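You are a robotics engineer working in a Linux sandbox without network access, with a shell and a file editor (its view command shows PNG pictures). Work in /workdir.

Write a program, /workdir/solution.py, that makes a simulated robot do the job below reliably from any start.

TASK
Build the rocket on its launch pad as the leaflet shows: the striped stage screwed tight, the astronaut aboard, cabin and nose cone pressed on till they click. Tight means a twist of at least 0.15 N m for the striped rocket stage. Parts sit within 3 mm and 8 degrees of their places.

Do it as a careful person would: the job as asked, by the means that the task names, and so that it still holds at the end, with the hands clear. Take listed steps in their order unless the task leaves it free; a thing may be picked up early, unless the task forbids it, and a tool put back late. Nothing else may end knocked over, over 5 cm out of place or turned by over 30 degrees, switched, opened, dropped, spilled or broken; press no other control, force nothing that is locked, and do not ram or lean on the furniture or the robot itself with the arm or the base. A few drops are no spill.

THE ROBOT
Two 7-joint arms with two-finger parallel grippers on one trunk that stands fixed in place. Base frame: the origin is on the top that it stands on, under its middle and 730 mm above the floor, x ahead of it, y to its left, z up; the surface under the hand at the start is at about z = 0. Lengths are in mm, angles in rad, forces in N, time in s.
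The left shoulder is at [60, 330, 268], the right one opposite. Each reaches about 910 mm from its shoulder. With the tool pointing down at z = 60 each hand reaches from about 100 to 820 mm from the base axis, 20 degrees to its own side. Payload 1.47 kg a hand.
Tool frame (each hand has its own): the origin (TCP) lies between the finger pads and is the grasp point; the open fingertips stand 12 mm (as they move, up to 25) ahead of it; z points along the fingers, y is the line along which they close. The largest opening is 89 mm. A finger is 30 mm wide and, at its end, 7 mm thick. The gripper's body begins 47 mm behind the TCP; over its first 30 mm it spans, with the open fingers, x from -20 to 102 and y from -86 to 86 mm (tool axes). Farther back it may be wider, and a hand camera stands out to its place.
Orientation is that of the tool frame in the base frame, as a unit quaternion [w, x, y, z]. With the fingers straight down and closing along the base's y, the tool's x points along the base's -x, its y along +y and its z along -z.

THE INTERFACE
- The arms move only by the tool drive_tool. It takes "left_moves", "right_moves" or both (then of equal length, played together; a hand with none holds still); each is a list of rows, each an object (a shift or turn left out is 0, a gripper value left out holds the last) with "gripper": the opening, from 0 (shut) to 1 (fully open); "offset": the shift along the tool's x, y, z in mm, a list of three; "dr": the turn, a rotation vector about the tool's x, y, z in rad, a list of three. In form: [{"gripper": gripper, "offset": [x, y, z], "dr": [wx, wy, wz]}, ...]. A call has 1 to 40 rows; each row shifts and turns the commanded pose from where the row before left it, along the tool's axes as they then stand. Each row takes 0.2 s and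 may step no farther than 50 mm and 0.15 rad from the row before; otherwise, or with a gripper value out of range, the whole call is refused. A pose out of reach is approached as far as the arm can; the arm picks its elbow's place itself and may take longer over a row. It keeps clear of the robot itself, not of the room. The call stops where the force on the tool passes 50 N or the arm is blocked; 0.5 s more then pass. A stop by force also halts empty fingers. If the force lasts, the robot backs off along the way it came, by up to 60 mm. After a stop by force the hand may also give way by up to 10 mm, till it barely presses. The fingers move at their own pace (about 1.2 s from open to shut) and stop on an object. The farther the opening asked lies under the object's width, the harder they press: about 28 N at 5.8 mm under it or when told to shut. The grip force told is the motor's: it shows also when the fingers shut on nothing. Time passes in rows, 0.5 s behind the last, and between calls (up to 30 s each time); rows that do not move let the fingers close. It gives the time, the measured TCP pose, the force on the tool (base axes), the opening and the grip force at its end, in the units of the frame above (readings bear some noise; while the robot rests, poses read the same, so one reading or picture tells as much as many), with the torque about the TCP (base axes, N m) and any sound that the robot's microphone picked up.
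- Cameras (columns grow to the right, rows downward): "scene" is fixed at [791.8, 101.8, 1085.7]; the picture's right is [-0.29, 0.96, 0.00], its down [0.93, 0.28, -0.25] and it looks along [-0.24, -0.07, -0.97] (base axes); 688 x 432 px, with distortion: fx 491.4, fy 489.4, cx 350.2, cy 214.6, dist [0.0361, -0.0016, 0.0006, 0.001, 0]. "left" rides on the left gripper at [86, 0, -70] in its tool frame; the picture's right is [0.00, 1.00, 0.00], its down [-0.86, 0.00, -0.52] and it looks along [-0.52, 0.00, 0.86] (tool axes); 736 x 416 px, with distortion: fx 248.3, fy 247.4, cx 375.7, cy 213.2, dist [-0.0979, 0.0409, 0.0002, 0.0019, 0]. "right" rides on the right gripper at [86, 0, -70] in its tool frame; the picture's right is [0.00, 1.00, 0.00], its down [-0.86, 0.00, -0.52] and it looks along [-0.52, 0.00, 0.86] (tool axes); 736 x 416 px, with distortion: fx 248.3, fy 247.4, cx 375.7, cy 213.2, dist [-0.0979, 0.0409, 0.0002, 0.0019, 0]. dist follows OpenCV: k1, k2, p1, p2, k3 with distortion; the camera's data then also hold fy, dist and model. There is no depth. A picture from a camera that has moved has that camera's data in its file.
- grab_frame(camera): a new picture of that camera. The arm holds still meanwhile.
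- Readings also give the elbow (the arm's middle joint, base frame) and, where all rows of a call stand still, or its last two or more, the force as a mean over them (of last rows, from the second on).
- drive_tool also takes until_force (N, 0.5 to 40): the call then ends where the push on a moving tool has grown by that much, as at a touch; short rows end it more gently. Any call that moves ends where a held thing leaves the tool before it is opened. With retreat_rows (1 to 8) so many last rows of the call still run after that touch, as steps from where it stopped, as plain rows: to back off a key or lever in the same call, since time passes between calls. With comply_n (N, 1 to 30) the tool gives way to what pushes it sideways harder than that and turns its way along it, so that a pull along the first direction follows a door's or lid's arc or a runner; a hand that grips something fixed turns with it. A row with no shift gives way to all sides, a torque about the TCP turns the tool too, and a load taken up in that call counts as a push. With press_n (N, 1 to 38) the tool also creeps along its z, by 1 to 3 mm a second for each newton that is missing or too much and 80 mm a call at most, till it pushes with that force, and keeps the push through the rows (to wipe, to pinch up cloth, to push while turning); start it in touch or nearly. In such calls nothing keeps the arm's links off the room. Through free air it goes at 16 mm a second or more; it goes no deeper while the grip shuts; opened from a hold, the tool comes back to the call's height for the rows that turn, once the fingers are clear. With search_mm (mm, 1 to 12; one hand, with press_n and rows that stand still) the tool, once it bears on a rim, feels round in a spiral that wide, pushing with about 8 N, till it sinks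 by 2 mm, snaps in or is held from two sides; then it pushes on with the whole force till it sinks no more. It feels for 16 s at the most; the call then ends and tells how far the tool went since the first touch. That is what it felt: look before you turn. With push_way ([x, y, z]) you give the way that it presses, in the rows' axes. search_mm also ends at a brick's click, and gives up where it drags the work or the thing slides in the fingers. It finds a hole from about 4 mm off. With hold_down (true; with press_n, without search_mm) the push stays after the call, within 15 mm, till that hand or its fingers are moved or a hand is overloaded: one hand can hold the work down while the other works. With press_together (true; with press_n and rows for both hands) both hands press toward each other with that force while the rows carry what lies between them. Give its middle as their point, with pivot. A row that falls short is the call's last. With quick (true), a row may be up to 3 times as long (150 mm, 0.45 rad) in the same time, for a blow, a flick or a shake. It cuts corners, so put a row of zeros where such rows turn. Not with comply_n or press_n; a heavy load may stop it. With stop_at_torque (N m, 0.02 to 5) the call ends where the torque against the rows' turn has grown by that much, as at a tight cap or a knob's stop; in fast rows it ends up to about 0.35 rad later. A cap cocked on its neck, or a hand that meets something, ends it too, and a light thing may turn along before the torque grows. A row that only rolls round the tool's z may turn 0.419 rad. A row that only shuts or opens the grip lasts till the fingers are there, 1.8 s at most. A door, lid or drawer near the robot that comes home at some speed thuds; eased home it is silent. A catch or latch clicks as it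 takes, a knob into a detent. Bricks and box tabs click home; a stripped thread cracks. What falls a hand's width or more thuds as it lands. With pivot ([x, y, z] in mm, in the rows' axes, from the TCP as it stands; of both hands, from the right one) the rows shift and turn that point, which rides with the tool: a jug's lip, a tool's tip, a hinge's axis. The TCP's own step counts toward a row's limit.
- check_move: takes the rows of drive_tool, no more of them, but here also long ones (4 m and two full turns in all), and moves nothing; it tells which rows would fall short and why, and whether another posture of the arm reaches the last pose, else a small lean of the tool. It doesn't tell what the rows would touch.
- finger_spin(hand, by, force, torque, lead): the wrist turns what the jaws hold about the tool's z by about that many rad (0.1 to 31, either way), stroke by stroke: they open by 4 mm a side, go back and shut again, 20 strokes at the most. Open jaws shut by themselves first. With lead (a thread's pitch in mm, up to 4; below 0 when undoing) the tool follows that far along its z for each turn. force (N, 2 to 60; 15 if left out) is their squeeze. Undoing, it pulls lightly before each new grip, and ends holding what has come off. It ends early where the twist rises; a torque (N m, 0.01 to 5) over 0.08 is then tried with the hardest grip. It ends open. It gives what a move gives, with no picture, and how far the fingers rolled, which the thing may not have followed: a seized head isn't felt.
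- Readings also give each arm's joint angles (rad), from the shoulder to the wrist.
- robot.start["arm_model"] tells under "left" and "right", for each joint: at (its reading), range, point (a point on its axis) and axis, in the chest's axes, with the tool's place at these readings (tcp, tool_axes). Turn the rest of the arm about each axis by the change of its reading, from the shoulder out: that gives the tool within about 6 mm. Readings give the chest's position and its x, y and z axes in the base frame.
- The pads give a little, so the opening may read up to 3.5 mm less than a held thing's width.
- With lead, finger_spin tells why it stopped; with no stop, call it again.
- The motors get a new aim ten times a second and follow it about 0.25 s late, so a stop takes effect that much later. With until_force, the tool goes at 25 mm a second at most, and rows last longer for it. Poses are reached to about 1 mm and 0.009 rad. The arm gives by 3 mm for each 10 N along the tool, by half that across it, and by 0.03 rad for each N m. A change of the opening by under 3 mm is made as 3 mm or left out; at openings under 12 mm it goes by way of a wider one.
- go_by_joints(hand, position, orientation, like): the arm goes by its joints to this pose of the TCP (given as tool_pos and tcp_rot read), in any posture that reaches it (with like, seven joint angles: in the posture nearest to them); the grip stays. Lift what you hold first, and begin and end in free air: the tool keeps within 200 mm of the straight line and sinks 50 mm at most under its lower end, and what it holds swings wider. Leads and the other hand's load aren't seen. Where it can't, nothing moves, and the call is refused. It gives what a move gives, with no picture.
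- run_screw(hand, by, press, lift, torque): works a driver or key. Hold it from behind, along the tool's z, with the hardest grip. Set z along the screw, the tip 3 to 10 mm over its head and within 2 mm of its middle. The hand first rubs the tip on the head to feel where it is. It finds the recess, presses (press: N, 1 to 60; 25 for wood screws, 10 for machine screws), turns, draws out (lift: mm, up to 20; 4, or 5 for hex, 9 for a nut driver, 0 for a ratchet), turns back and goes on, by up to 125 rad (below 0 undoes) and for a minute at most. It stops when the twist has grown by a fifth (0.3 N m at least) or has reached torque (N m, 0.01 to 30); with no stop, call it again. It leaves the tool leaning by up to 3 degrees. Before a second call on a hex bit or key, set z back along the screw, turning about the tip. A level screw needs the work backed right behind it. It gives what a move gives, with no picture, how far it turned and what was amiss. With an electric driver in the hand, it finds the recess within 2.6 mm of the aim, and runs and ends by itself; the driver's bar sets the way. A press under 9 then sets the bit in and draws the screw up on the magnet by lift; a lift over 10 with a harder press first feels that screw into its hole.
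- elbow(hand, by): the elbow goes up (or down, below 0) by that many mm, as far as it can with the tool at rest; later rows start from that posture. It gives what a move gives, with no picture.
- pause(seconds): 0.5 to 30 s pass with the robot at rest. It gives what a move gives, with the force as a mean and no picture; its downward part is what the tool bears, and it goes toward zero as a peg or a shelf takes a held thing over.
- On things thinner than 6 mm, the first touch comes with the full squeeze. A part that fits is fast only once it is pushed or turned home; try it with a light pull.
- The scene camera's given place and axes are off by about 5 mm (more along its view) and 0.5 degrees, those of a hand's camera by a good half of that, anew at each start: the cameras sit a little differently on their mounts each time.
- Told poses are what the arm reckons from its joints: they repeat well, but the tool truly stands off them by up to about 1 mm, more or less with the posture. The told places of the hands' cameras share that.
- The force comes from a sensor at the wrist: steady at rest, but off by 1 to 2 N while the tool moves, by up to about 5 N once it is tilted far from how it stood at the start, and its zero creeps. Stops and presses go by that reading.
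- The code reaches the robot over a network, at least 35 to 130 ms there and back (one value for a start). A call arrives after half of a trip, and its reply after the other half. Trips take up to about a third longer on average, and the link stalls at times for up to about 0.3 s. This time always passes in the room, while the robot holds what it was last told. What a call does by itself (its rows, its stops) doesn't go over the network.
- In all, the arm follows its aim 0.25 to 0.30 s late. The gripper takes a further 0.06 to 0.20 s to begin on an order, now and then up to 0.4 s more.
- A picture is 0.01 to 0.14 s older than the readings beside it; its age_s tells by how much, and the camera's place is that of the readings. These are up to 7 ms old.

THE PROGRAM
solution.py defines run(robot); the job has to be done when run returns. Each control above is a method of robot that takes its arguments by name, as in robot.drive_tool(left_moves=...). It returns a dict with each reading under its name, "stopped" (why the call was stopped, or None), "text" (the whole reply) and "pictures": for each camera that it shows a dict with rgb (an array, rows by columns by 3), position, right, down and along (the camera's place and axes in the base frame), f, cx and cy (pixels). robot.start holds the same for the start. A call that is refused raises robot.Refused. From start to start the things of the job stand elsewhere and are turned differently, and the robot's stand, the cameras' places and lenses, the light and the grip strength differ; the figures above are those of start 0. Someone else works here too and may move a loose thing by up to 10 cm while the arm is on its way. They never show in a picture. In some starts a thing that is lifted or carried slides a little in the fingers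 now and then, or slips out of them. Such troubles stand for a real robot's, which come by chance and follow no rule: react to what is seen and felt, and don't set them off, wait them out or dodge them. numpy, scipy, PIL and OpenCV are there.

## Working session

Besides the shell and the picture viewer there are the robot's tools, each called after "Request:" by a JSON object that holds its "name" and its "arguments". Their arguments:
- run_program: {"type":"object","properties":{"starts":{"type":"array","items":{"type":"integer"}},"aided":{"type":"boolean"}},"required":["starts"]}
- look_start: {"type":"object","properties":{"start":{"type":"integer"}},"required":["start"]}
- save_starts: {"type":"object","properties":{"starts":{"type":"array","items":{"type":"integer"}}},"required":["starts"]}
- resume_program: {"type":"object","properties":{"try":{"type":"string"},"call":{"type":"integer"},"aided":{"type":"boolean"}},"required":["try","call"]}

Start 0 reads:
time_s: 0.0
left_tool_pos: [368.0, 133.2, 325.8]
left_tcp_rot: [0.0, 0.0, 1.0, 0.0]
left_wrist_force: [0.0, 0.0, 0.0]
left_wrist_torque: [0.0, 0.0, 0.0]
left_finger_gap: 88.8
left_gripper_force: 0.1
left_joint angles: [1.068, -0.426, -0.401, 2.136, -0.164, 1.401, -2.416]
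left_elbow: [41.1, 407.0, 555.0]
right_tool_pos: [349.6, -176.2, 332.5]
right_tcp_rot: [0.0, 0.0, 1.0, 0.0]
right_wrist_force: [0.0, 0.0, 0.0]
right_wrist_torque: [0.0, 0.0, 0.0]
right_finger_gap: 88.8
right_gripper_force: 0.0
right_joint angles: [1.07, -0.579, -0.428, 2.213, -0.23, 1.468, -2.412]
right_elbow: [21.0, -446.0, 539.1]
chest position: [-0.0, -0.0, 268.0]
chest axes: [[1.0, 0.0, 0.0], [0.0, 1.0, 0.0], [0.0, 0.0, 1.0]]
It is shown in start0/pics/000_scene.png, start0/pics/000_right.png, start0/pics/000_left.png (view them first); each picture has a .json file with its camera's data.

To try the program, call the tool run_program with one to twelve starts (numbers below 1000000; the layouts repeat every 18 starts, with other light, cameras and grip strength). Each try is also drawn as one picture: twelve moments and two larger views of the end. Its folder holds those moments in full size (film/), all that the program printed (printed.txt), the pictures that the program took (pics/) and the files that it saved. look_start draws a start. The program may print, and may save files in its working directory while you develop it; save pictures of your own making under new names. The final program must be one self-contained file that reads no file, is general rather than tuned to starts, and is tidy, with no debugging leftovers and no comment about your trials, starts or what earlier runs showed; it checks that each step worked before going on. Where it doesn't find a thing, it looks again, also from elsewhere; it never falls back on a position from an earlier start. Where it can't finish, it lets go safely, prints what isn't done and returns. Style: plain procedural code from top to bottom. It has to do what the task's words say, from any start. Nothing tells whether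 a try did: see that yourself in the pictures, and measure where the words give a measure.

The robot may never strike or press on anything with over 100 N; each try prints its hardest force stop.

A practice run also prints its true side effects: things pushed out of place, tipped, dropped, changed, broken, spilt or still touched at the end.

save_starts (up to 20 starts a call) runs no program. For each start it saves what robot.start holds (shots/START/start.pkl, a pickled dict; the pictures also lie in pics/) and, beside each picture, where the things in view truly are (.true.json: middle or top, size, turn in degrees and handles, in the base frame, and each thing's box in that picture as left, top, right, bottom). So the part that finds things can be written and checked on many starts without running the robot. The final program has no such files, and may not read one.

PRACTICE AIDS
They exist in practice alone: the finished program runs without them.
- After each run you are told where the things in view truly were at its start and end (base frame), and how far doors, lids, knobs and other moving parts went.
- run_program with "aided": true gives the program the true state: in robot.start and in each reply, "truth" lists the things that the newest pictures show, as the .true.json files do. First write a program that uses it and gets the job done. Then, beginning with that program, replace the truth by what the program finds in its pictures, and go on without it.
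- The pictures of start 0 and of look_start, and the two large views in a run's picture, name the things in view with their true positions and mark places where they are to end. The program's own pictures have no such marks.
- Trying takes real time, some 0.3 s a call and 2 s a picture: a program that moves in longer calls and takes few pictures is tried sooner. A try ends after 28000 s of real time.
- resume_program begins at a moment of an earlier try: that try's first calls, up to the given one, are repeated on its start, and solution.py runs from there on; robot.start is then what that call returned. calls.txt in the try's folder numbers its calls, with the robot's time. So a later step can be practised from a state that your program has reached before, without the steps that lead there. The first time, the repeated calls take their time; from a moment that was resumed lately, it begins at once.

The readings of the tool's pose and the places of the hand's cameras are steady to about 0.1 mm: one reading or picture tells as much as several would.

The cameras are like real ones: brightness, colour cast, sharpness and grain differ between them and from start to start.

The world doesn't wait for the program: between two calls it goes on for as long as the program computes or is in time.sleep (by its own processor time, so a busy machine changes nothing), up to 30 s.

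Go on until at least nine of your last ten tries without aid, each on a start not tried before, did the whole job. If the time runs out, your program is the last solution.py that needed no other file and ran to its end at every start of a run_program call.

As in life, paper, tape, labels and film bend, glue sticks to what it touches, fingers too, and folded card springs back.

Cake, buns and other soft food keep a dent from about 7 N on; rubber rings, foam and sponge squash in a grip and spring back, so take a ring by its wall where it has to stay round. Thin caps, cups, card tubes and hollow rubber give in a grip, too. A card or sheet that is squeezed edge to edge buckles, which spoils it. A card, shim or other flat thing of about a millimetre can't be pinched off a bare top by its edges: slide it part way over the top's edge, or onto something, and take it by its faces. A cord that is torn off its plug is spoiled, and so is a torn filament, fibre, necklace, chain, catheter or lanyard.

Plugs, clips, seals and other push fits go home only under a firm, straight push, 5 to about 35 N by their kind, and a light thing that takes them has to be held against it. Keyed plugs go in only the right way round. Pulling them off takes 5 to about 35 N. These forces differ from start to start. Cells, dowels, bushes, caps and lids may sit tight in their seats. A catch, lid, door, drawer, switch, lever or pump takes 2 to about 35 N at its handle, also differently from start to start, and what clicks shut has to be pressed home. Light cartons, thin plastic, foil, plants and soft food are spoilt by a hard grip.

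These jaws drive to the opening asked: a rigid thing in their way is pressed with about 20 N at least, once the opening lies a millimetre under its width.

```bash
cd /workdir; ls -laR . | head -50; cat start0/pics/*.json; nproc; free -g; python3 -V
```

```text
.:
total 16
drwxr-xr-x  4 agent agent 4096 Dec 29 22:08 .
drwxr-xr-x 22 root  root  4096 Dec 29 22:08 ..
drwxr-xr-x  2 agent agent 4096 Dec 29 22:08 pics
drwxr-xr-x  3 agent agent 4096 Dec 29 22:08 start0

./pics:
total 8
drwxr-xr-x 2 agent agent 4096 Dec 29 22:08 .
drwxr-xr-x 4 agent agent 4096 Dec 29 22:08 ..

./start0:
total 12
drwxr-xr-x 3 agent agent 4096 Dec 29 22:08 .
drwxr-xr-x 4 agent agent 4096 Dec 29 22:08 ..
drwxr-xr-x 2 agent agent 4096 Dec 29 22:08 pics

./start0/pics:
total 1276
drwxr-xr-x 2 agent agent   4096 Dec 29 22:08 .
drwxr-xr-x 3 agent agent   4096 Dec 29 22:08 ..
-rw-r--r-- 1 agent agent    272 Jan  1  1970 000_left.json
-rw-r--r-- 1 agent agent 442925 Jan  1  1970 000_left.png
-rw-r--r-- 1 agent agent    272 Jan  1  1970 000_right.json
-rw-r--r-- 1 agent agent 439925 Jan  1  1970 000_right.png
-rw-r--r-- 1 agent agent    270 Jan  1  1970 000_scene.json
-rw-r--r-- 1 agent agent 396690 Jan  1  1970 000_scene.png
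{"position": [281.3, 133.1, 395.9], "right": [0.0006, 1.0, -0.0006], "down": [0.8562, -0.0003, 0.5168], "along": [0.5168, -0.0008, -0.8562], "f": 248.3, "cx": 375.7, "cy": 213.2, "fy": 247.4, "dist": [-0.0979, 0.0409, 0.0002, 0.0019, 0], "model": "radial", "age_s": 0.053}{"position": [262.9, -176.2, 402.2], "right": [0.0005, 1.0, 0.0001], "down": [0.8559, -0.0004, 0.5171], "along": [0.5171, -0.0001, -0.8559], "f": 248.3, "cx": 375.7, "cy": 213.2, "fy": 247.4, "dist": [-0.0979, 0.0409, 0.0002, 0.0019, 0], "model": "radial", "age_s": 0.042}{"position": [791.8, 101.8, 1085.7], "right": [-0.2865, 0.9581, 0.0], "down": [0.9265, 0.2771, -0.2548], "along": [-0.2441, -0.073, -0.967], "f": 491.4, "cx": 350.2, "cy": 214.6, "fy": 489.4, "dist": [0.0361, -0.0016, 0.0006, 0.001, 0], "model": "radial", "age_s": 0.04}2
               total        used        free      shared  buff/cache   available
Mem:               3           0           3           0           0           3
Swap:              0           0           0
Python 3.13.15
```

View /workdir/start0/pics/000_scene.png

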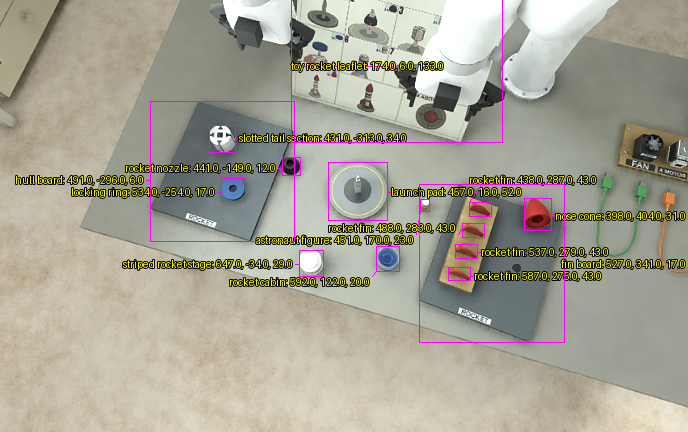

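View /workdir/start0/pics/000_right.png

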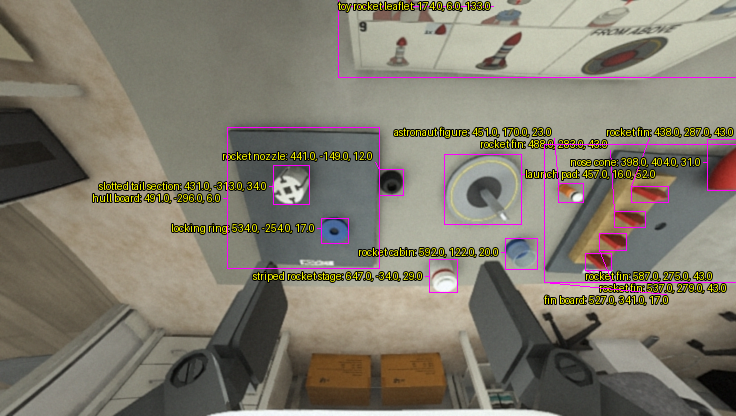

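View /workdir/start0/pics/000_left.png

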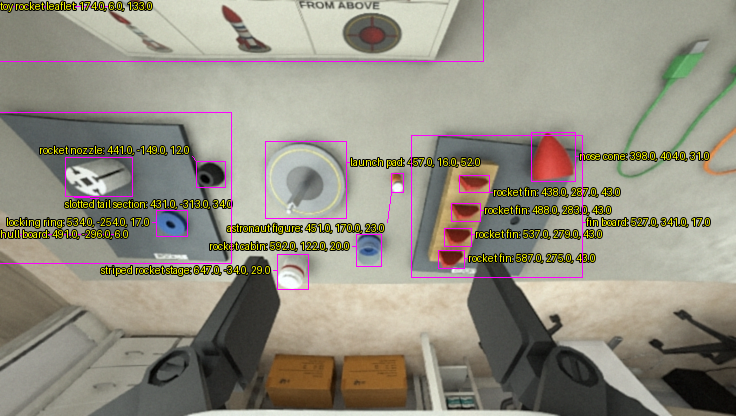

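Request:
{"name": "save_starts", "arguments": {"starts": [0,1,2,3,4,5,6,7,8,9,10,11,12,13,14,15,16,17]}}

```text
shots/0: start.pkl, pics/000_scene.true.json, pics/000_right.true.json, pics/000_left.true.json
shots/1: start.pkl, pics/000_scene.true.json, pics/000_right.true.json, pics/000_left.true.json
shots/2: start.pkl, pics/000_scene.true.json, pics/000_right.true.json, pics/000_left.true.json
shots/3: start.pkl, pics/000_scene.true.json, pics/000_right.true.json, pics/000_left.true.json
shots/4: start.pkl, pics/000_scene.true.json, pics/000_right.true.json, pics/000_left.true.json
shots/5: start.pkl, pics/000_scene.true.json, pics/000_right.true.json, pics/000_left.true.json
shots/6: start.pkl, pics/000_scene.true.json, pics/000_right.true.json, pics/000_left.true.json
shots/7: start.pkl, pics/000_scene.true.json, pics/000_right.true.json, pics/000_left.true.json
shots/8: start.pkl, pics/000_scene.true.json, pics/000_right.true.json, pics/000_left.true.json
shots/9: start.pkl, pics/000_scene.true.json, pics/000_right.true.json, pics/000_left.true.json
shots/10: start.pkl, pics/000_scene.true.json, pics/000_right.true.json, pics/000_left.true.json
shots/11: start.pkl, pics/000_scene.true.json, pics/000_right.true.json, pics/000_left.true.json
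shots/12: start.pkl, pics/000_scene.true.json, pics/000_right.true.json, pics/000_left.true.json
shots/13: start.pkl, pics/000_scene.true.json, pics/000_right.true.json, pics/000_left.true.json
shots/14: start.pkl, pics/000_scene.true.json, pics/000_right.true.json, pics/000_left.true.json
shots/15: start.pkl, pics/000_scene.true.json, pics/000_right.true.json, pics/000_left.true.json
shots/16: start.pkl, pics/000_scene.true.json, pics/000_right.true.json, pics/000_left.true.json
shots/17: start.pkl, pics/000_scene.true.json, pics/000_right.true.json, pics/000_left.true.json
```

Request:
{"name": "look_start", "arguments": {"start": 1}}

```text
time_s: 0.0
left_tool_pos: [383.9, 78.6, 289.5]
left_tcp_rot: [0.0, 0.0, 1.0, 0.0]
left_wrist_force: [0.0, 0.0, 0.0]
left_wrist_torque: [0.0, 0.0, 0.0]
left_finger_gap: 88.9
left_gripper_force: 0.0
left_joint angles: [0.691, -0.232, -0.028, 2.108, -0.007, 1.265, -2.475]
left_elbow: [49.0, 341.0, 565.1]
right_tool_pos: [490.7, -349.9, 275.3]
right_tcp_rot: [0.0, 0.0, 1.0, 0.0]
right_wrist_force: [0.0, 0.0, 0.0]
right_wrist_torque: [0.0, 0.0, 0.0]
right_finger_gap: 88.9
right_gripper_force: 0.0
right_joint angles: [1.304, -0.468, -1.147, 2.053, -0.438, 1.319, -2.826]
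right_elbow: [75.9, -451.1, 538.9]
chest position: [0.0, -0.1, 268.0]
chest axes: [[1.0, 0.0, 0.0], [0.0, 1.0, 0.0], [0.0, 0.0, 1.0]]
pictures: runs/002_start1/pics/000_scene.png, runs/002_start1/pics/000_right.png, runs/002_start1/pics/000_left.png
```

```bash
cd /workdir; ls shots/0 shots/0/pics; cat shots/0/pics/000_scene.true.json; echo; python3 -c "
import pickle
s=pickle.load(open('shots/0/start.pkl','rb'))
for k,v in s.items():
    if k=='pictures':
        for c,p in v.items(): print(c,{a:(b if a!='rgb' else b.shape) for a,b in p.items()})
    else: print(k,repr(v))
"
```

```text
shots/0:
pics
start.pkl

shots/0/pics:
000_left.json
000_left.png
000_left.true.json
000_right.json
000_right.png
000_right.true.json
000_scene.json
000_scene.png
000_scene.true.json
{"time_s": 0.0, "things": [{"name": "launch pad", "centre": [457.0, 16.0, 52.0], "size": [136.0, 136.0, 104.0], "yaw": 115.0, "tilt": 0, "foot_top_z": [0.0, 104.0], "box": [328, 162, 387, 220]}, {"name": "rocket nozzle", "centre": [441.0, -149.0, 12.0], "size": [42.0, 40.0, 24.0], "yaw": -55.0, "tilt": 0, "foot_top_z": [0.0, 24.0], "box": [282, 157, 300, 175]}, {"name": "slotted tail section", "centre": [431.0, -313.0, 34.0], "size": [48.0, 48.0, 44.0], "yaw": -164.0, "tilt": 0, "foot_top_z": [12.0, 56.0], "box": [209, 125, 235, 152]}, {"name": "locking ring", "centre": [534.0, -254.0, 17.0], "size": [52.0, 49.0, 10.0], "yaw": 102.0, "tilt": 0, "foot_top_z": [12.0, 22.0], "box": [221, 178, 245, 201]}, {"name": "rocket fin", "centre": [587.0, 275.0, 43.0], "size": [45.0, 9.0, 60.0], "yaw": 85.0, "tilt": 2, "foot_top_z": [12.0, 73.0], "box": [448, 267, 470, 280]}, {"name": "rocket fin", "centre": [537.0, 279.0, 43.0], "size": [45.0, 9.0, 60.0], "yaw": 85.0, "tilt": 2, "foot_top_z": [12.0, 73.0], "box": [455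, 244, 477, 258]}, {"name": "rocket fin", "centre": [488.0, 283.0, 43.0], "size": [45.0, 9.0, 60.0], "yaw": 85.0, "tilt": 2, "foot_top_z": [12.0, 73.0], "box": [462, 223, 484, 237]}, {"name": "rocket fin", "centre": [438.0, 287.0, 43.0], "size": [45.0, 9.0, 60.0], "yaw": 85.0, "tilt": 2, "foot_top_z": [12.0, 73.0], "box": [469, 202, 491, 216]}, {"name": "astronaut figure", "centre": [451.0, 170.0, 23.0], "size": [18.0, 18.0, 46.0], "yaw": -25.0, "tilt": 0, "foot_top_z": [0.0, 46.0], "box": [420, 199, 429, 211]}, {"name": "striped rocket stage", "centre": [647.0, -34.0, 29.0], "size": [48.0, 48.0, 57.0], "yaw": 164.0, "tilt": 0, "foot_top_z": [0.0, 57.0], "box": [299, 250, 323, 276]}, {"name": "rocket cabin", "centre": [592.0, 122.0, 20.0], "size": [48.0, 48.0, 40.0], "yaw": 91.0, "tilt": 0, "foot_top_z": [0.0, 40.0], "box": [376, 246, 399, 271]}, {"name": "nose cone", "centre": [398.0, 404.0, 31.0], "size": [55.0, 55.0, 69.0], "yaw": -147.0, "tilt": 115, "foot_top_z": [-12.0, 74.0], "box": [524, 198, 551, 230]}, {"name": "toy rocket leaflet", "centre": [174.0, 6.0, 133.0], "size": [420.0, 193.0, 265.0], "yaw": 89.0, "tilt": 0, "foot_top_z": [0.0, 265.0], "box": [291, -6, 502, 142]}, {"name": "hull board", "centre": [491.0, -296.0, 6.0], "size": [240.0, 280.0, 12.0], "yaw": 88.0, "tilt": 0, "foot_top_z": [0.0, 12.0], "box": [150, 101, 294, 241]}, {"name": "fin board", "centre": [527.0, 341.0, 17.0], "size": [240.0, 280.0, 34.0], "yaw": 85.0, "tilt": 0, "foot_top_z": [0.0, 34.0], "box": [419, 184, 564, 342]}]}
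stopped None
text 'time_s: 0.0\nleft_tool_pos: [368.0, 133.2, 325.8]\nleft_tcp_rot: [0.0, 0.0, 1.0, 0.0]\nleft_wrist_force: [0.0, 0.0, 0.0]\nleft_wrist_torque: [0.0, 0.0, 0.0]\nleft_finger_gap: 88.8\nleft_gripper_force: 0.1\nleft_joint angles: [1.068, -0.426, -0.401, 2.136, -0.164, 1.401, -2.416]\nleft_elbow: [41.1, 407.0, 555.0]\nright_tool_pos: [349.6, -176.2, 332.5]\nright_tcp_rot: [0.0, 0.0, 1.0, 0.0]\nright_wrist_force: [0.0, 0.0, 0.0]\nright_wrist_torque: [0.0, 0.0, 0.0]\nright_finger_gap: 88.8\nright_gripper_force: 0.0\nright_joint angles: [1.07, -0.579, -0.428, 2.213, -0.23, 1.468, -2.412]\nright_elbow: [21.0, -446.0, 539.1]\nchest position: [-0.0, -0.0, 268.0]\nchest axes: [[1.0, 0.0, 0.0], [0.0, 1.0, 0.0], [0.0, 0.0, 1.0]]'
time_s 0.0
left_tool_pos [368.0, 133.2, 325.8]
left_tcp_rot [0.0, 0.0, 1.0, 0.0]
left_wrist_force [0.0, 0.0, 0.0]
left_wrist_torque [0.0, 0.0, 0.0]
left_finger_gap 88.8
left_gripper_force 0.1
left_joint angles [1.068, -0.426, -0.401, 2.136, -0.164, 1.401, -2.416]
left_elbow [41.1, 407.0, 555.0]
right_tool_pos [349.6, -176.2, 332.5]
right_tcp_rot [0.0, 0.0, 1.0, 0.0]
right_wrist_force [0.0, 0.0, 0.0]
right_wrist_torque [0.0, 0.0, 0.0]
right_finger_gap 88.8
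right_gripper_force 0.0
right_joint angles [1.07, -0.579, -0.428, 2.213, -0.23, 1.468, -2.412]
right_elbow [21.0, -446.0, 539.1]
chest position [-0.0, -0.0, 268.0]
chest axes [[1.0, 0.0, 0.0], [0.0, 1.0, 0.0], [0.0, 0.0, 1.0]]
scene {'position': array([ 791.8,  101.8, 1085.7]), 'right': array([-0.2865,  0.9581,  0.    ]), 'down': array([ 0.9265,  0.2771, -0.2548]), 'along': array([-0.2441, -0.073 , -0.967 ]), 'f': 491.4, 'cx': 350.2, 'cy': 214.6, 'fy': 489.4, 'dist': array([ 0.0361, -0.0016,  0.0006,  0.001 ,  0.    ]), 'model': 'radial', 'age_s': 0.04, 'rgb': (432, 688, 3)}
right {'position': array([ 262.9, -176.2,  402.2]), 'right': array([5.e-04, 1.e+00, 1.e-04]), 'down': array([ 8.559e-01, -4.000e-04,  5.171e-01]), 'along': array([ 5.171e-01, -1.000e-04, -8.559e-01]), 'f': 248.3, 'cx': 375.7, 'cy': 213.2, 'fy': 247.4, 'dist': array([-0.0979,  0.0409,  0.0002,  0.0019,  0.    ]), 'model': 'radial', 'age_s': 0.042, 'rgb': (416, 736, 3)}
left {'position': array([281.3, 133.1, 395.9]), 'right': array([ 6.e-04,  1.e+00, -6.e-04]), 'down': array([ 8.562e-01, -3.000e-04,  5.168e-01]), 'along': array([ 5.168e-01, -8.000e-04, -8.562e-01]), 'f': 248.3, 'cx': 375.7, 'cy': 213.2, 'fy': 247.4, 'dist': array([-0.0979,  0.0409,  0.0002,  0.0019,  0.    ]), 'model': 'radial', 'age_s': 0.053, 'rgb': (416, 736, 3)}
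arm_model {'left': {'at': [1.06884, -0.42516, -0.4023, 2.13646, -0.16406, 1.4022, -2.41501], 'range': [[-3.05433, 3.05433], [-2.02458, 2.05949], [-3.05433, 3.05433], [-0.05236, 3.15905], [-3.05433, 3.05433], [-1.65806, 3.10669], [-3.05433, 3.05433]], 'point': [[60.0, 330.0, 0.0], [60.0, 330.0, 0.0], [1.9, 435.9, 267.0], [41.1, 407.2, 286.9], [311.4, 183.8, 304.7], [311.4, 183.8, 304.7], [368.1, 133.3, 207.7]], 'axis': [[0.0, 0.0, -1.0], [0.8766, 0.4811, 0.0], [0.1984, -0.3615, -0.911], [0.6351, 0.7554, -0.1615], [-0.7366, 0.6552, 0.1679], [0.6645, 0.7473, -0.0004], [0.0003, 0.0003, 1.0]], 'slides': [False, False, False, False, False, False, False], 'tcp': [368.1, 133.2, 57.9], 'tool_axes': [[-1.0, 0.0003, 0.0003], [0.0003, 1.0, -0.0003], [-0.0003, -0.0003, -1.0]]}, 'right': {'at': [1.07076, -0.57962, -0.42813, 2.21273, -0.23091, 1.46852, -2.41187], 'range': [[-3.05433, 3.05433], [-2.02458, 2.05949], [-3.05433, 3.05433], [-0.05236, 3.15905], [-3.05433, 3.05433], [-1.65806, 3.10669], [-3.05433, 3.05433]], 'point': [[60.0, -330.0, 0.0], [60.0, -330.0, 0.0], [-16.9, -470.8, 245.2], [21.3, -446.2, 271.3], [292.8, -227.1, 311.5], [292.8, -227.1, 311.5], [349.4, -176.4, 214.5]], 'axis': [[0.0, 0.0, 1.0], [-0.8776, 0.4795, 0.0], [-0.2626, -0.4807, 0.8366], [-0.6319, 0.741, 0.2274], [0.7413, 0.6634, -0.1019], [-0.6669, 0.7452, -0.0002], [0.0004, 0.0, -1.0]], 'slides': [False, False, False, False, False, False, False], 'tcp': [349.5, -176.4, 64.7], 'tool_axes': [[-1.0, -0.0003, -0.0004], [-0.0003, 1.0, 0.0], [0.0004, 0.0, -1.0]]}}
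```

View /workdir/runs/002_start1/pics/000_scene.png

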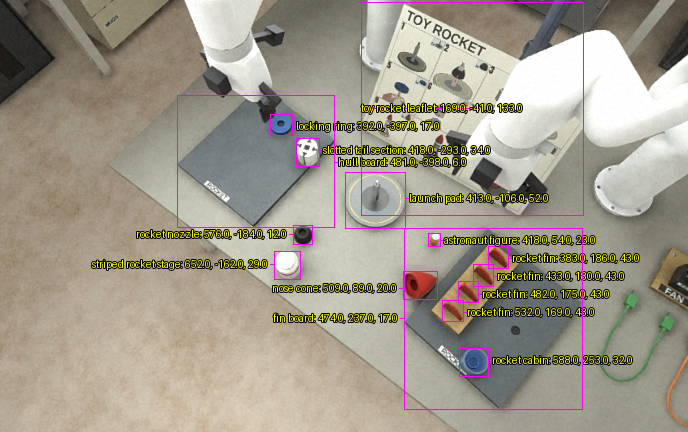

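```bash
cd /workdir; mkdir -p tmp; cat > tmp/tab.py <<'E'
import json,pickle,numpy as np,cv2
ims=[]
for s in range(18):
    d={}
    print('---',s)
    st=pickle.load(open(f'shots/{s}/start.pkl','rb'))
    print(' L',st['left_tool_pos'],st['left_tcp_rot'],'R',st['right_tool_pos'],st['right_tcp_rot'],'scene',st['scene']['position'] if 'scene' in st else st['pictures']['scene']['position'], st['chest position'])
    seen=set()
    for c in ['scene','left','right']:
        t=json.load(open(f'shots/{s}/pics/000_{c}.true.json'))
        for th in t['things']:
            k=(th['name'],tuple(th['centre']))
            if k in seen: continue
            seen.add(k)
            print('  %-22s'%th['name'],th['centre'],th['size'],th['yaw'],th['tilt'],th['foot_top_z'],c if c!='scene' else '', {a:b for a,b in th.items() if a not in('name','centre','size','yaw','tilt','foot_top_z','box')} or '')
    ims.append(cv2.imread(f'shots/{s}/pics/000_scene.png'))
for k in range(3):
    cv2.imwrite(f'tmp/m{k}.png',np.vstack([np.hstack(ims[k*6+i*2:k*6+i*2+2]) for i in range(3)]))
E
python3 tmp/tab.py | sed 's/\.0//g' | grep -v -e leaflet | awk '/rocket fin/{n++; if(n%4!=1) next} {print}'
```

```text
--- 0
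 L [368, 133.2, 325.8] [0, 0, 1, 0] R [349.6, -176.2, 332.5] [0, 0, 1, 0] scene [ 791.8  101.8 1085.7] [-0, -0, 268]
  launch pad             [457, 16, 52] [136, 136, 104] 115 0 [0, 104]  
  rocket nozzle          [441, -149, 12] [42, 40, 24] -55 0 [0, 24]  
  slotted tail section   [431, -313, 34] [48, 48, 44] -164 0 [12, 56]  
  locking ring           [534, -254, 17] [52, 49, 10] 102 0 [12, 22]  
  rocket fin             [587, 275, 43] [45, 9, 60] 85 2 [12, 73]  
  astronaut figure       [451, 170, 23] [18, 18, 46] -25 0 [0, 46]  
  striped rocket stage   [647, -34, 29] [48, 48, 57] 164 0 [0, 57]  
  rocket cabin           [592, 122, 20] [48, 48, 40] 91 0 [0, 40]  
  nose cone              [398, 404, 31] [55, 55, 69] -147 115 [-12, 74]  
  hull board             [491, -296, 6] [240, 280, 12] 88 0 [0, 12]  
  fin board              [527, 341, 17] [240, 280, 34] 85 0 [0, 34]  
--- 1
 L [383.9, 78.6, 289.5] [0, 0, 1, 0] R [490.7, -349.9, 275.3] [0, 0, 1, 0] scene [ 796.1  109.1 1041.5] [0, -0.1, 268]
  launch pad             [413, -106, 52] [136, 136, 104] 90 0 [0, 104]  
  rocket nozzle          [576, -184, 12] [42, 40, 24] -126 0 [0, 24]  
  slotted tail section   [418, -293, 34] [48, 48, 44] 110 0 [12, 56]  
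  locking ring           [392, -397, 17] [52, 49, 10] -137 0 [12, 22]  
  rocket fin             [532, 169, 43] [45, 9, 60] 84 2 [12, 73]  
  astronaut figure       [418, 54, 23] [18, 18, 46] -31 0 [0, 46]  
  striped rocket stage   [652, -162, 29] [48, 48, 57] 15 0 [0, 57]  
  rocket cabin           [588, 253, 32] [48, 48, 40] 165 0 [12, 52]  
  nose cone              [509, 89, 20] [55, 55, 69] 131 115 [-23, 62]  
  hull board             [481, -398, 6] [240, 280, 12] 87 0 [0, 12]  
  fin board              [474, 237, 17] [240, 280, 34] 84 0 [0, 34]  
--- 2
 L [361.3, 150.8, 321.8] [-001, -001, 1, -001] R [549.6, -329.8, 321.7] [0, 0, 1, 0] scene [ 759.5  -67.6 1086.8] [0.1, -0.1, 268.1]
  launch pad             [467, 58, 52] [136, 136, 104] 106 0 [0, 104]  
  rocket nozzle          [639, 80, 12] [42, 40, 24] 82 0 [0, 24]  
  slotted tail section   [501, -87, 22] [48, 48, 44] -122 0 [0, 44]  
  locking ring           [374, -225, 12] [52, 49, 10] 178 17 [-1, 26]  
  rocket fin             [536, 248, 43] [45, 9, 60] 92 2 [12, 73]  
  astronaut figure       [345, 127, 23] [18, 18, 46] -146 0 [0, 46]  
  striped rocket stage   [657, -90, 29] [48, 48, 57] 80 0 [0, 57]  
  rocket cabin           [540, 316, 32] [48, 48, 40] 71 0 [12, 52]  
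  nose cone              [369, 438, 27] [55, 55, 69] -178 91 [-11, 64]  
  hull board             [520, -290, 6] [240, 280, 12] 79 0 [0, 12]  
  fin board              [469, 307, 17] [240, 280, 34] 92 0 [0, 34]  
--- 3
 L [373.3, 119.8, 329] [-001, -001, 1, 0] R [405.8, -222.1, 326.1] [0, 0, 1, -001] scene [ 938.7  199.1 1383.6] [0.1, 0.1, 268]
  launch pad             [476, -67, 52] [136, 136, 104] 122 0 [0, 104]  
  rocket nozzle          [342, -379, 20] [42, 40, 24] -135 25 [-3, 43]  
  slotted tail section   [543, -371, 34] [48, 48, 44] 164 0 [12, 56]  
  locking ring           [620, -80, 5] [52, 49, 10] 105 0 [0, 10]  
  rocket fin             [575, 179, 43] [45, 9, 60] 86 2 [12, 73]  
  astronaut figure       [484, 80, 23] [18, 18, 46] -83 0 [0, 46]  
  striped rocket stage   [477, -271, 41] [48, 48, 57] 11 0 [12, 69]  
  rocket cabin           [562, 100, 26] [48, 48, 40] -144 18 [-3, 56]  
  nose cone              [599, 268, 31] [55, 55, 69] -154 115 [-8, 71]  
  hull board             [493, -332, 6] [240, 280, 12] 90 0 [0, 12]  
  fin board              [515, 245, 17] [240, 280, 34] 86 0 [0, 34]  
--- 4
 L [439, 147.5, 265.5] [0, 0, 1, 0] R [425.5, -184.2, 294.2] [001, 001, 1, -001] scene [ 820.3 -105.9 1034.5] [-0, 0.1, 267.9]
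  launch pad             [421, -41, 52] [136, 136, 104] 7 0 [0, 104]  
  rocket nozzle          [388, -250, 20] [42, 40, 24] -145 27 [-4, 43]  
  slotted tail section   [541, -355, 34] [48, 48, 44] -113 0 [12, 56]  
  locking ring           [634, -102, 5] [52, 49, 10] -31 0 [0, 10]  
  rocket fin             [587, 174, 43] [45, 9, 60] 93 2 [12, 73]  
  astronaut figure       [335, 164, 23] [18, 18, 46] 118 0 [0, 46]  
  striped rocket stage   [535, -197, 29] [48, 48, 57] 26 0 [0, 57]  
  rocket cabin           [541, 5, 20] [48, 48, 40] 74 0 [0, 40]  
  nose cone              [580, 418, 20] [55, 55, 69] 20 115 [-24, 63]  
  fin board              [519, 231, 17] [240, 280, 34] 93 0 [0, 34]  
  hull board             [491, -379, 6] [240, 280, 12] 92 0 [0, 12]  
  green lead plug        [281, 452, 7] [18, 14, 47] 90 90 [0, 14]  
--- 5
 L [383.1, 80.4, 328.9] [0, 0, 1, 0] R [384.8, -257, 329.5] [0, 0, 1, 0] scene [ 715.5 -149.1 1029.6] [-0.1, 0, 268.1]
  launch pad             [470, -37, 52] [136, 136, 104] -162 0 [0, 104]  
  rocket nozzle          [604, -232, 24] [42, 40, 24] -33 0 [12, 36]  
  slotted tail section   [365, -388, 34] [48, 48, 44] 24 0 [12, 56]  
  locking ring           [495, -383, 17] [52, 49, 10] -82 0 [12, 22]  
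  rocket fin             [543, 238, 43] [45, 9, 60] 92 2 [12, 73]  
  astronaut figure       [658, 213, 23] [18, 18, 46] -35 0 [0, 46]  
  striped rocket stage   [464, -481, 34] [48, 48, 57] 134 15 [-3, 70]  
  rocket cabin           [392, 143, 20] [48, 48, 40] -132 0 [0, 40]  
  nose cone              [495, 77, 20] [55, 55, 69] -91 115 [-24, 63]  
  hull board             [504, -333, 6] [240, 280, 12] 90 0 [0, 12]  
  fin board              [476, 297, 17] [240, 280, 34] 92 0 [0, 34]  
--- 6
 L [441.6, 137.8, 244.1] [0, 001, 1, 0] R [341.6, -192.7, 344.3] [-002, 003, 1, 003] scene [ 723.7 -385.1 1006.6] [0.1, -0.2, 267.9]
  launch pad             [480, -35, 52] [136, 136, 104] 138 0 [0, 104]  
  rocket nozzle          [391, -416, 20] [42, 40, 24] -137 27 [-4, 44]  
  slotted tail section   [543, -451, 22] [48, 48, 44] 118 0 [0, 44]  
  locking ring           [631, -207, 17] [52, 49, 10] 28 0 [12, 22]  
  rocket fin             [587, 236, 43] [45, 9, 60] 90 2 [12, 73]  
  astronaut figure       [669, 110, 23] [18, 18, 46] 63 0 [0, 46]  
  striped rocket stage   [385, -260, 41] [48, 48, 57] 118 0 [12, 69]  
  rocket cabin           [685, 234, 26] [48, 48, 40] 106 16 [-2, 54]  
  nose cone              [535, 151, 20] [55, 55, 69] 48 115 [-22, 61]  
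  fin board              [522, 297, 17] [240, 280, 34] 90 0 [0, 34]  
  hull board             [491, -297, 6] [240, 280, 12] 83 0 [0, 12]  
--- 7
 L [373, 119.5, 315.8] [0, 0, 1, 0] R [417.9, -333.1, 308.6] [001, 001, 1, 001] scene [ 850.2  -47.8 1017.6] [0.1, 0.1, 267.9]
  launch pad             [450, -60, 52] [136, 136, 104] 90 0 [0, 104]  
  rocket nozzle          [686, -306, 18] [42, 40, 24] -3 18 [0, 36]  
  slotted tail section   [603, -151, 22] [48, 48, 44] -96 0 [0, 44]  
  locking ring           [369, -310, 13] [52, 49, 10] -141 19 [-3, 29]  
  rocket fin             [563, 192, 43] [45, 9, 60] 93 2 [12, 73]  
  astronaut figure       [609, -38, 23] [18, 18, 46] 49 0 [0, 46]  
  striped rocket stage   [506, -173, 29] [48, 48, 57] -174 0 [0, 57]  
  rocket cabin           [373, 290, 32] [48, 48, 40] 163 0 [12, 52]  
  nose cone              [366, 62, 20] [55, 55, 69] -161 115 [-27, 66]  
  hull board             [516, -364, 6] [240, 280, 12] 83 0 [0, 12]  
  fin board              [495, 250, 17] [240, 280, 34] 93 0 [0, 34]  
--- 8
 L [366.1, 137.8, 328.2] [-001, -001, 1, -002] R [343.2, -189, 336.2] [001, 0, 1, 001] scene [ 857.1 -138.7 1069.5] [0.2, 0.2, 268]
  launch pad             [466, -17, 52] [136, 136, 104] -99 0 [0, 104]  
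  rocket nozzle          [445, -208, 19] [42, 40, 24] -176 21 [-1, 38]  
  slotted tail section   [409, -455, 34] [48, 48, 44] -70 0 [12, 56]  
  locking ring           [343, -302, 16] [52, 49, 10] -63 28 [-5, 37]  
  rocket fin             [536, 235, 43] [45, 9, 60] 86 2 [12, 73]  
  astronaut figure       [622, 156, 23] [18, 18, 46] 59 0 [0, 46]  
  striped rocket stage   [660, -71, 29] [48, 48, 57] 104 0 [0, 57]  
  rocket cabin           [590, 222, 32] [48, 48, 40] -22 0 [12, 52]  
  nose cone              [597, 295, 31] [55, 55, 69] -3 115 [-8, 71]  
  fin board              [476, 300, 17] [240, 280, 34] 86 0 [0, 34]  
  hull board             [482, -348, 6] [240, 280, 12] 84 0 [0, 12]  
--- 9
 L [441.4, 138.8, 253.2] [0, 0, 1, 0] R [432.5, -163.8, 293.5] [0, 0, 1, 0] scene [ 950.2  264.4 1407.9] [0, -0, 268.1]
  launch pad             [480, 45, 52] [136, 136, 104] 137 0 [0, 104]  
  rocket nozzle          [527, -367, 24] [42, 40, 24] -160 0 [12, 36]  
  slotted tail section   [404, -152, 22] [48, 48, 44] -54 0 [0, 44]  
  locking ring           [524, -114, 5] [52, 49, 10] -34 0 [0, 10]  
  rocket fin             [562, 287, 43] [45, 9, 60] 90 2 [12, 73]  
  astronaut figure       [299, 312, 23] [18, 18, 46] 78 0 [0, 46]  
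  striped rocket stage   [333, -346, 41] [48, 48, 57] -70 0 [12, 69]  
  rocket cabin           [528, 495, 20] [48, 48, 40] -59 0 [0, 40]  
  nose cone              [336, 484, 19] [55, 55, 69] 5 115 [-24, 62]  
  fin board              [496, 348, 17] [240, 280, 34] 90 0 [0, 34]  
  hull board             [471, -307, 6] [240, 280, 12] 85 0 [0, 12]  
--- 10
 L [388.7, 47.1, 324.6] [0, 0, 1, 0] R [457.8, -342.1, 257.9] [0, 002, 1, 0] scene [ 829.1  -66.8 1125.7] [-0, -0.1, 268]
  launch pad             [470, -77, 52] [136, 136, 104] 126 0 [0, 104]  
  rocket nozzle          [649, -71, 12] [42, 40, 24] 121 0 [0, 24]  
  slotted tail section   [292, -314, 22] [48, 48, 44] -97 0 [0, 44]  
  locking ring           [624, -341, 12] [52, 49, 10] -4 17 [-1, 26]  
  rocket fin             [530, 177, 43] [45, 9, 60] 89 2 [12, 73]  
  astronaut figure       [388, 46, 23] [18, 18, 46] 93 0 [0, 46]  
  striped rocket stage   [475, -524, 24] [48, 48, 57] 174 90 [-5, 53]  
  rocket cabin           [565, 383, 20] [48, 48, 40] -159 0 [0, 40]  
  nose cone              [407, 387, 23] [55, 55, 69] 134 98 [-16, 62]  
  hull board             [468, -341, 6] [240, 280, 12] 93 0 [0, 12]  
  fin board              [467, 240, 17] [240, 280, 34] 89 0 [0, 34]  
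--- 11
 L [451.6, 101.2, 254.8] [0, 0, 1, 0] R [389.5, -250.7, 307.5] [001, 001, 1, 0] scene [891.3 573.3 749.7] [0.1, -0.1, 268.1]
  launch pad             [462, -52, 52] [136, 136, 104] 132 0 [0, 104]  
  rocket nozzle          [647, -424, 19] [42, 40, 24] -77 25 [-1, 40]  
  slotted tail section   [508, -307, 34] [48, 48, 44] 173 0 [12, 56]  
  locking ring           [523, -466, 17] [52, 49, 10] -25 0 [12, 22]  
  rocket fin             [560, 187, 43] [45, 9, 60] 88 2 [12, 73]  
  astronaut figure       [194, 226, 23] [18, 18, 46] -58 0 [0, 46]  
  striped rocket stage   [375, -197, 29] [48, 48, 57] 129 0 [0, 57]  
  rocket cabin           [440, 344, 32] [48, 48, 40] -52 0 [12, 52]  
  nose cone              [593, 107, 25] [55, 55, 69] 22 94 [-12, 61]  
  fin board              [497, 250, 17] [240, 280, 34] 88 0 [0, 34]  
  hull board             [488, -381, 6] [240, 280, 12] 97 0 [0, 12]  
--- 12
 L [425.6, 181.2, 311.3] [0, 0, 1, 0] R [356.9, -160.1, 324.2] [-001, 001, 1, 0] scene [ 789.8 -186.3 1117.7] [-0.1, 0.1, 268]
  launch pad             [450, -32, 52] [136, 136, 104] 125 0 [0, 104]  
  rocket nozzle          [512, -485, 20] [42, 40, 24] 153 26 [-3, 43]  
  slotted tail section   [639, -353, 27] [48, 48, 44] 143 15 [-2, 57]  
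  locking ring           [384, -224, 17] [52, 49, 10] 138 0 [12, 22]  
  rocket fin             [586, 252, 43] [45, 9, 60] 100 2 [12, 73]  
  astronaut figure       [655, 121, 23] [18, 18, 46] -166 0 [0, 46]  
  striped rocket stage   [588, -131, 29] [48, 48, 57] -175 0 [0, 57]  
  rocket cabin           [656, 425, 26] [48, 48, 40] -60 17 [-2, 55]  
  nose cone              [485, 108, 20] [55, 55, 69] -35 115 [-27, 67]  
  fin board              [512, 302, 17] [240, 280, 34] 100 0 [0, 34]  
  hull board             [471, -350, 6] [240, 280, 12] 85 0 [0, 12]  
--- 13
 L [462, 24.7, 279.7] [0, 0, 1, 0] R [413.5, -356.1, 278.8] [-001, 001, 1, -001] scene [ 787.5  274.2 1147.7] [-0, 0.1, 268.1]
  launch pad             [446, -51, 52] [136, 136, 104] 165 0 [0, 104]  
  rocket nozzle          [426, -355, 24] [42, 40, 24] -13 0 [12, 36]  
  slotted tail section   [366, -494, 29] [48, 48, 44] 103 19 [-1, 59]  
  locking ring           [599, -431, 17] [52, 49, 10] 157 0 [12, 22]  
  rocket fin             [537, 172, 43] [45, 9, 60] 78 2 [12, 73]  
  astronaut figure       [526, 67, 23] [18, 18, 46] 96 0 [0, 46]  
  striped rocket stage   [642, -307, 34] [48, 48, 57] -52 17 [-3, 72]  
  rocket cabin           [652, 269, 27] [48, 48, 40] -164 21 [-3, 58]  
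  nose cone              [433, 437, 20] [55, 55, 69] 93 113 [-28, 67]  
  hull board             [477, -355, 6] [240, 280, 12] 90 0 [0, 12]  
  fin board              [487, 245, 17] [240, 280, 34] 78 0 [0, 34]  
--- 14
 L [368.6, 133.1, 352.7] [0, -001, 1, -001] R [550.1, -331, 216.3] [002, 001, 1, 0] scene [ 454.5 -274.2 1102.3] [0.1, -0, 268]
  launch pad             [385, 80, 52] [136, 136, 104] 26 0 [0, 104]  
  rocket nozzle          [353, -248, 20] [42, 40, 24] -108 29 [-4, 44]  
  slotted tail section   [90, -117, 34] [48, 48, 44] -136 0 [12, 56]  
  locking ring           [183, -262, 17] [52, 49, 10] -169 0 [12, 22]  
  rocket fin             [639, 156, 43] [45, 9, 60] 46 2 [12, 73]  
  astronaut figure       [776, 121, 23] [18, 18, 46] -135 0 [0, 46]  
  striped rocket stage   [262, -96, 41] [48, 48, 57] 85 0 [12, 69]  
  rocket cabin           [671, 56, 26] [48, 48, 40] -66 19 [-1, 54]  
  nose cone              [736, 444, 20] [55, 55, 69] -82 117 [-29, 69]  
  hull board             [222, -164, 6] [240, 280, 12] 41 0 [0, 12]  
  fin board              [635, 245, 17] [240, 280, 34] 46 0 [0, 34]  
--- 15
 L [442.9, 134.2, 291.7] [0, 0, 1, 0] R [437.7, -149.4, 244.6] [0, 0, 1, 0] scene [ 915.8  256.9 1456.3] [0, -0.1, 268.1]
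  launch pad             [436, 56, 52] [136, 136, 104] -148 0 [0, 104]  
  rocket nozzle          [356, -307, 24] [42, 40, 24] -95 0 [12, 36]  
  slotted tail section   [434, -221, 34] [48, 48, 44] 48 0 [12, 56]  
  locking ring           [468, -370, 14] [52, 49, 10] 161 20 [-2, 29]  
  rocket fin             [554, 330, 43] [45, 9, 60] 87 2 [12, 73]  
  astronaut figure       [638, 118, 23] [18, 18, 46] -33 0 [0, 46]  
  striped rocket stage   [576, -56, 24] [48, 48, 57] -18 90 [-1, 49]  
  rocket cabin           [605, 522, 28] [48, 48, 40] -101 24 [-1, 57]  
  nose cone              [465, 545, 23] [55, 55, 69] 0 102 [-22, 68]  
  hull board             [480, -240, 6] [240, 280, 12] 89 0 [0, 12]  
  fin board              [492, 394, 17] [240, 280, 34] 87 0 [0, 34]  
--- 16
 L [406.6, 220.6, 315.2] [001, 001, 1, 0] R [372.9, -119, 301.3] [0, 0, 1, 0] scene [ 888.5 -107.9 1097.5] [0, 0.1, 268.1]
  launch pad             [455, 6, 52] [136, 136, 104] 93 0 [0, 104]  
  rocket nozzle          [543, -163, 24] [42, 40, 24] 14 0 [12, 36]  
  slotted tail section   [458, -335, 34] [48, 48, 44] 123 0 [12, 56]  
  locking ring           [632, 1, 5] [52, 49, 10] -168 0 [0, 10]  
  rocket fin             [551, 275, 43] [45, 9, 60] 84 2 [12, 73]  
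  astronaut figure       [586, 118, 23] [18, 18, 46] 166 0 [0, 46]  
  striped rocket stage   [467, -85, 29] [48, 48, 57] -179 74 [-9, 67]  
  rocket cabin           [392, 150, 20] [48, 48, 40] -92 0 [0, 40]  
  nose cone              [335, 526, 20] [55, 55, 69] -178 115 [-23, 62]  
  fin board              [492, 342, 17] [240, 280, 34] 84 0 [0, 34]  
  hull board             [505, -247, 6] [240, 280, 12] 85 0 [0, 12]  
--- 17
 L [378.8, 100.5, 330.9] [0, -001, 1, 0] R [371.2, -276, 352.4] [0, 0, 1, 0] scene [ 729.6  -38.  1155.5] [-0, 0, 268.1]
  launch pad             [484, 42, 52] [136, 136, 104] -81 0 [0, 104]  
  rocket nozzle          [431, -78, 12] [42, 40, 24] 90 0 [0, 24]  
  slotted tail section   [405, -275, 34] [48, 48, 44] -39 0 [12, 56]  
  locking ring           [643, -294, 17] [52, 49, 10] -136 0 [12, 22]  
  rocket fin             [550, 279, 43] [45, 9, 60] 90 2 [12, 73]  
  astronaut figure       [670, 347, 23] [18, 18, 46] -38 0 [0, 46]  
  striped rocket stage   [514, -459, 29] [48, 48, 57] -39 0 [0, 57]  
  rocket cabin           [504, 475, 27] [48, 48, 40] 179 23 [-1, 56]  
  nose cone              [398, 185, 20] [55, 55, 69] -174 115 [-21, 60]  
  hull board             [510, -301, 6] [240, 280, 12] 70 0 [0, 12]  
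  fin board              [485, 340, 17] [240, 280, 34] 90 0 [0, 34]  
```

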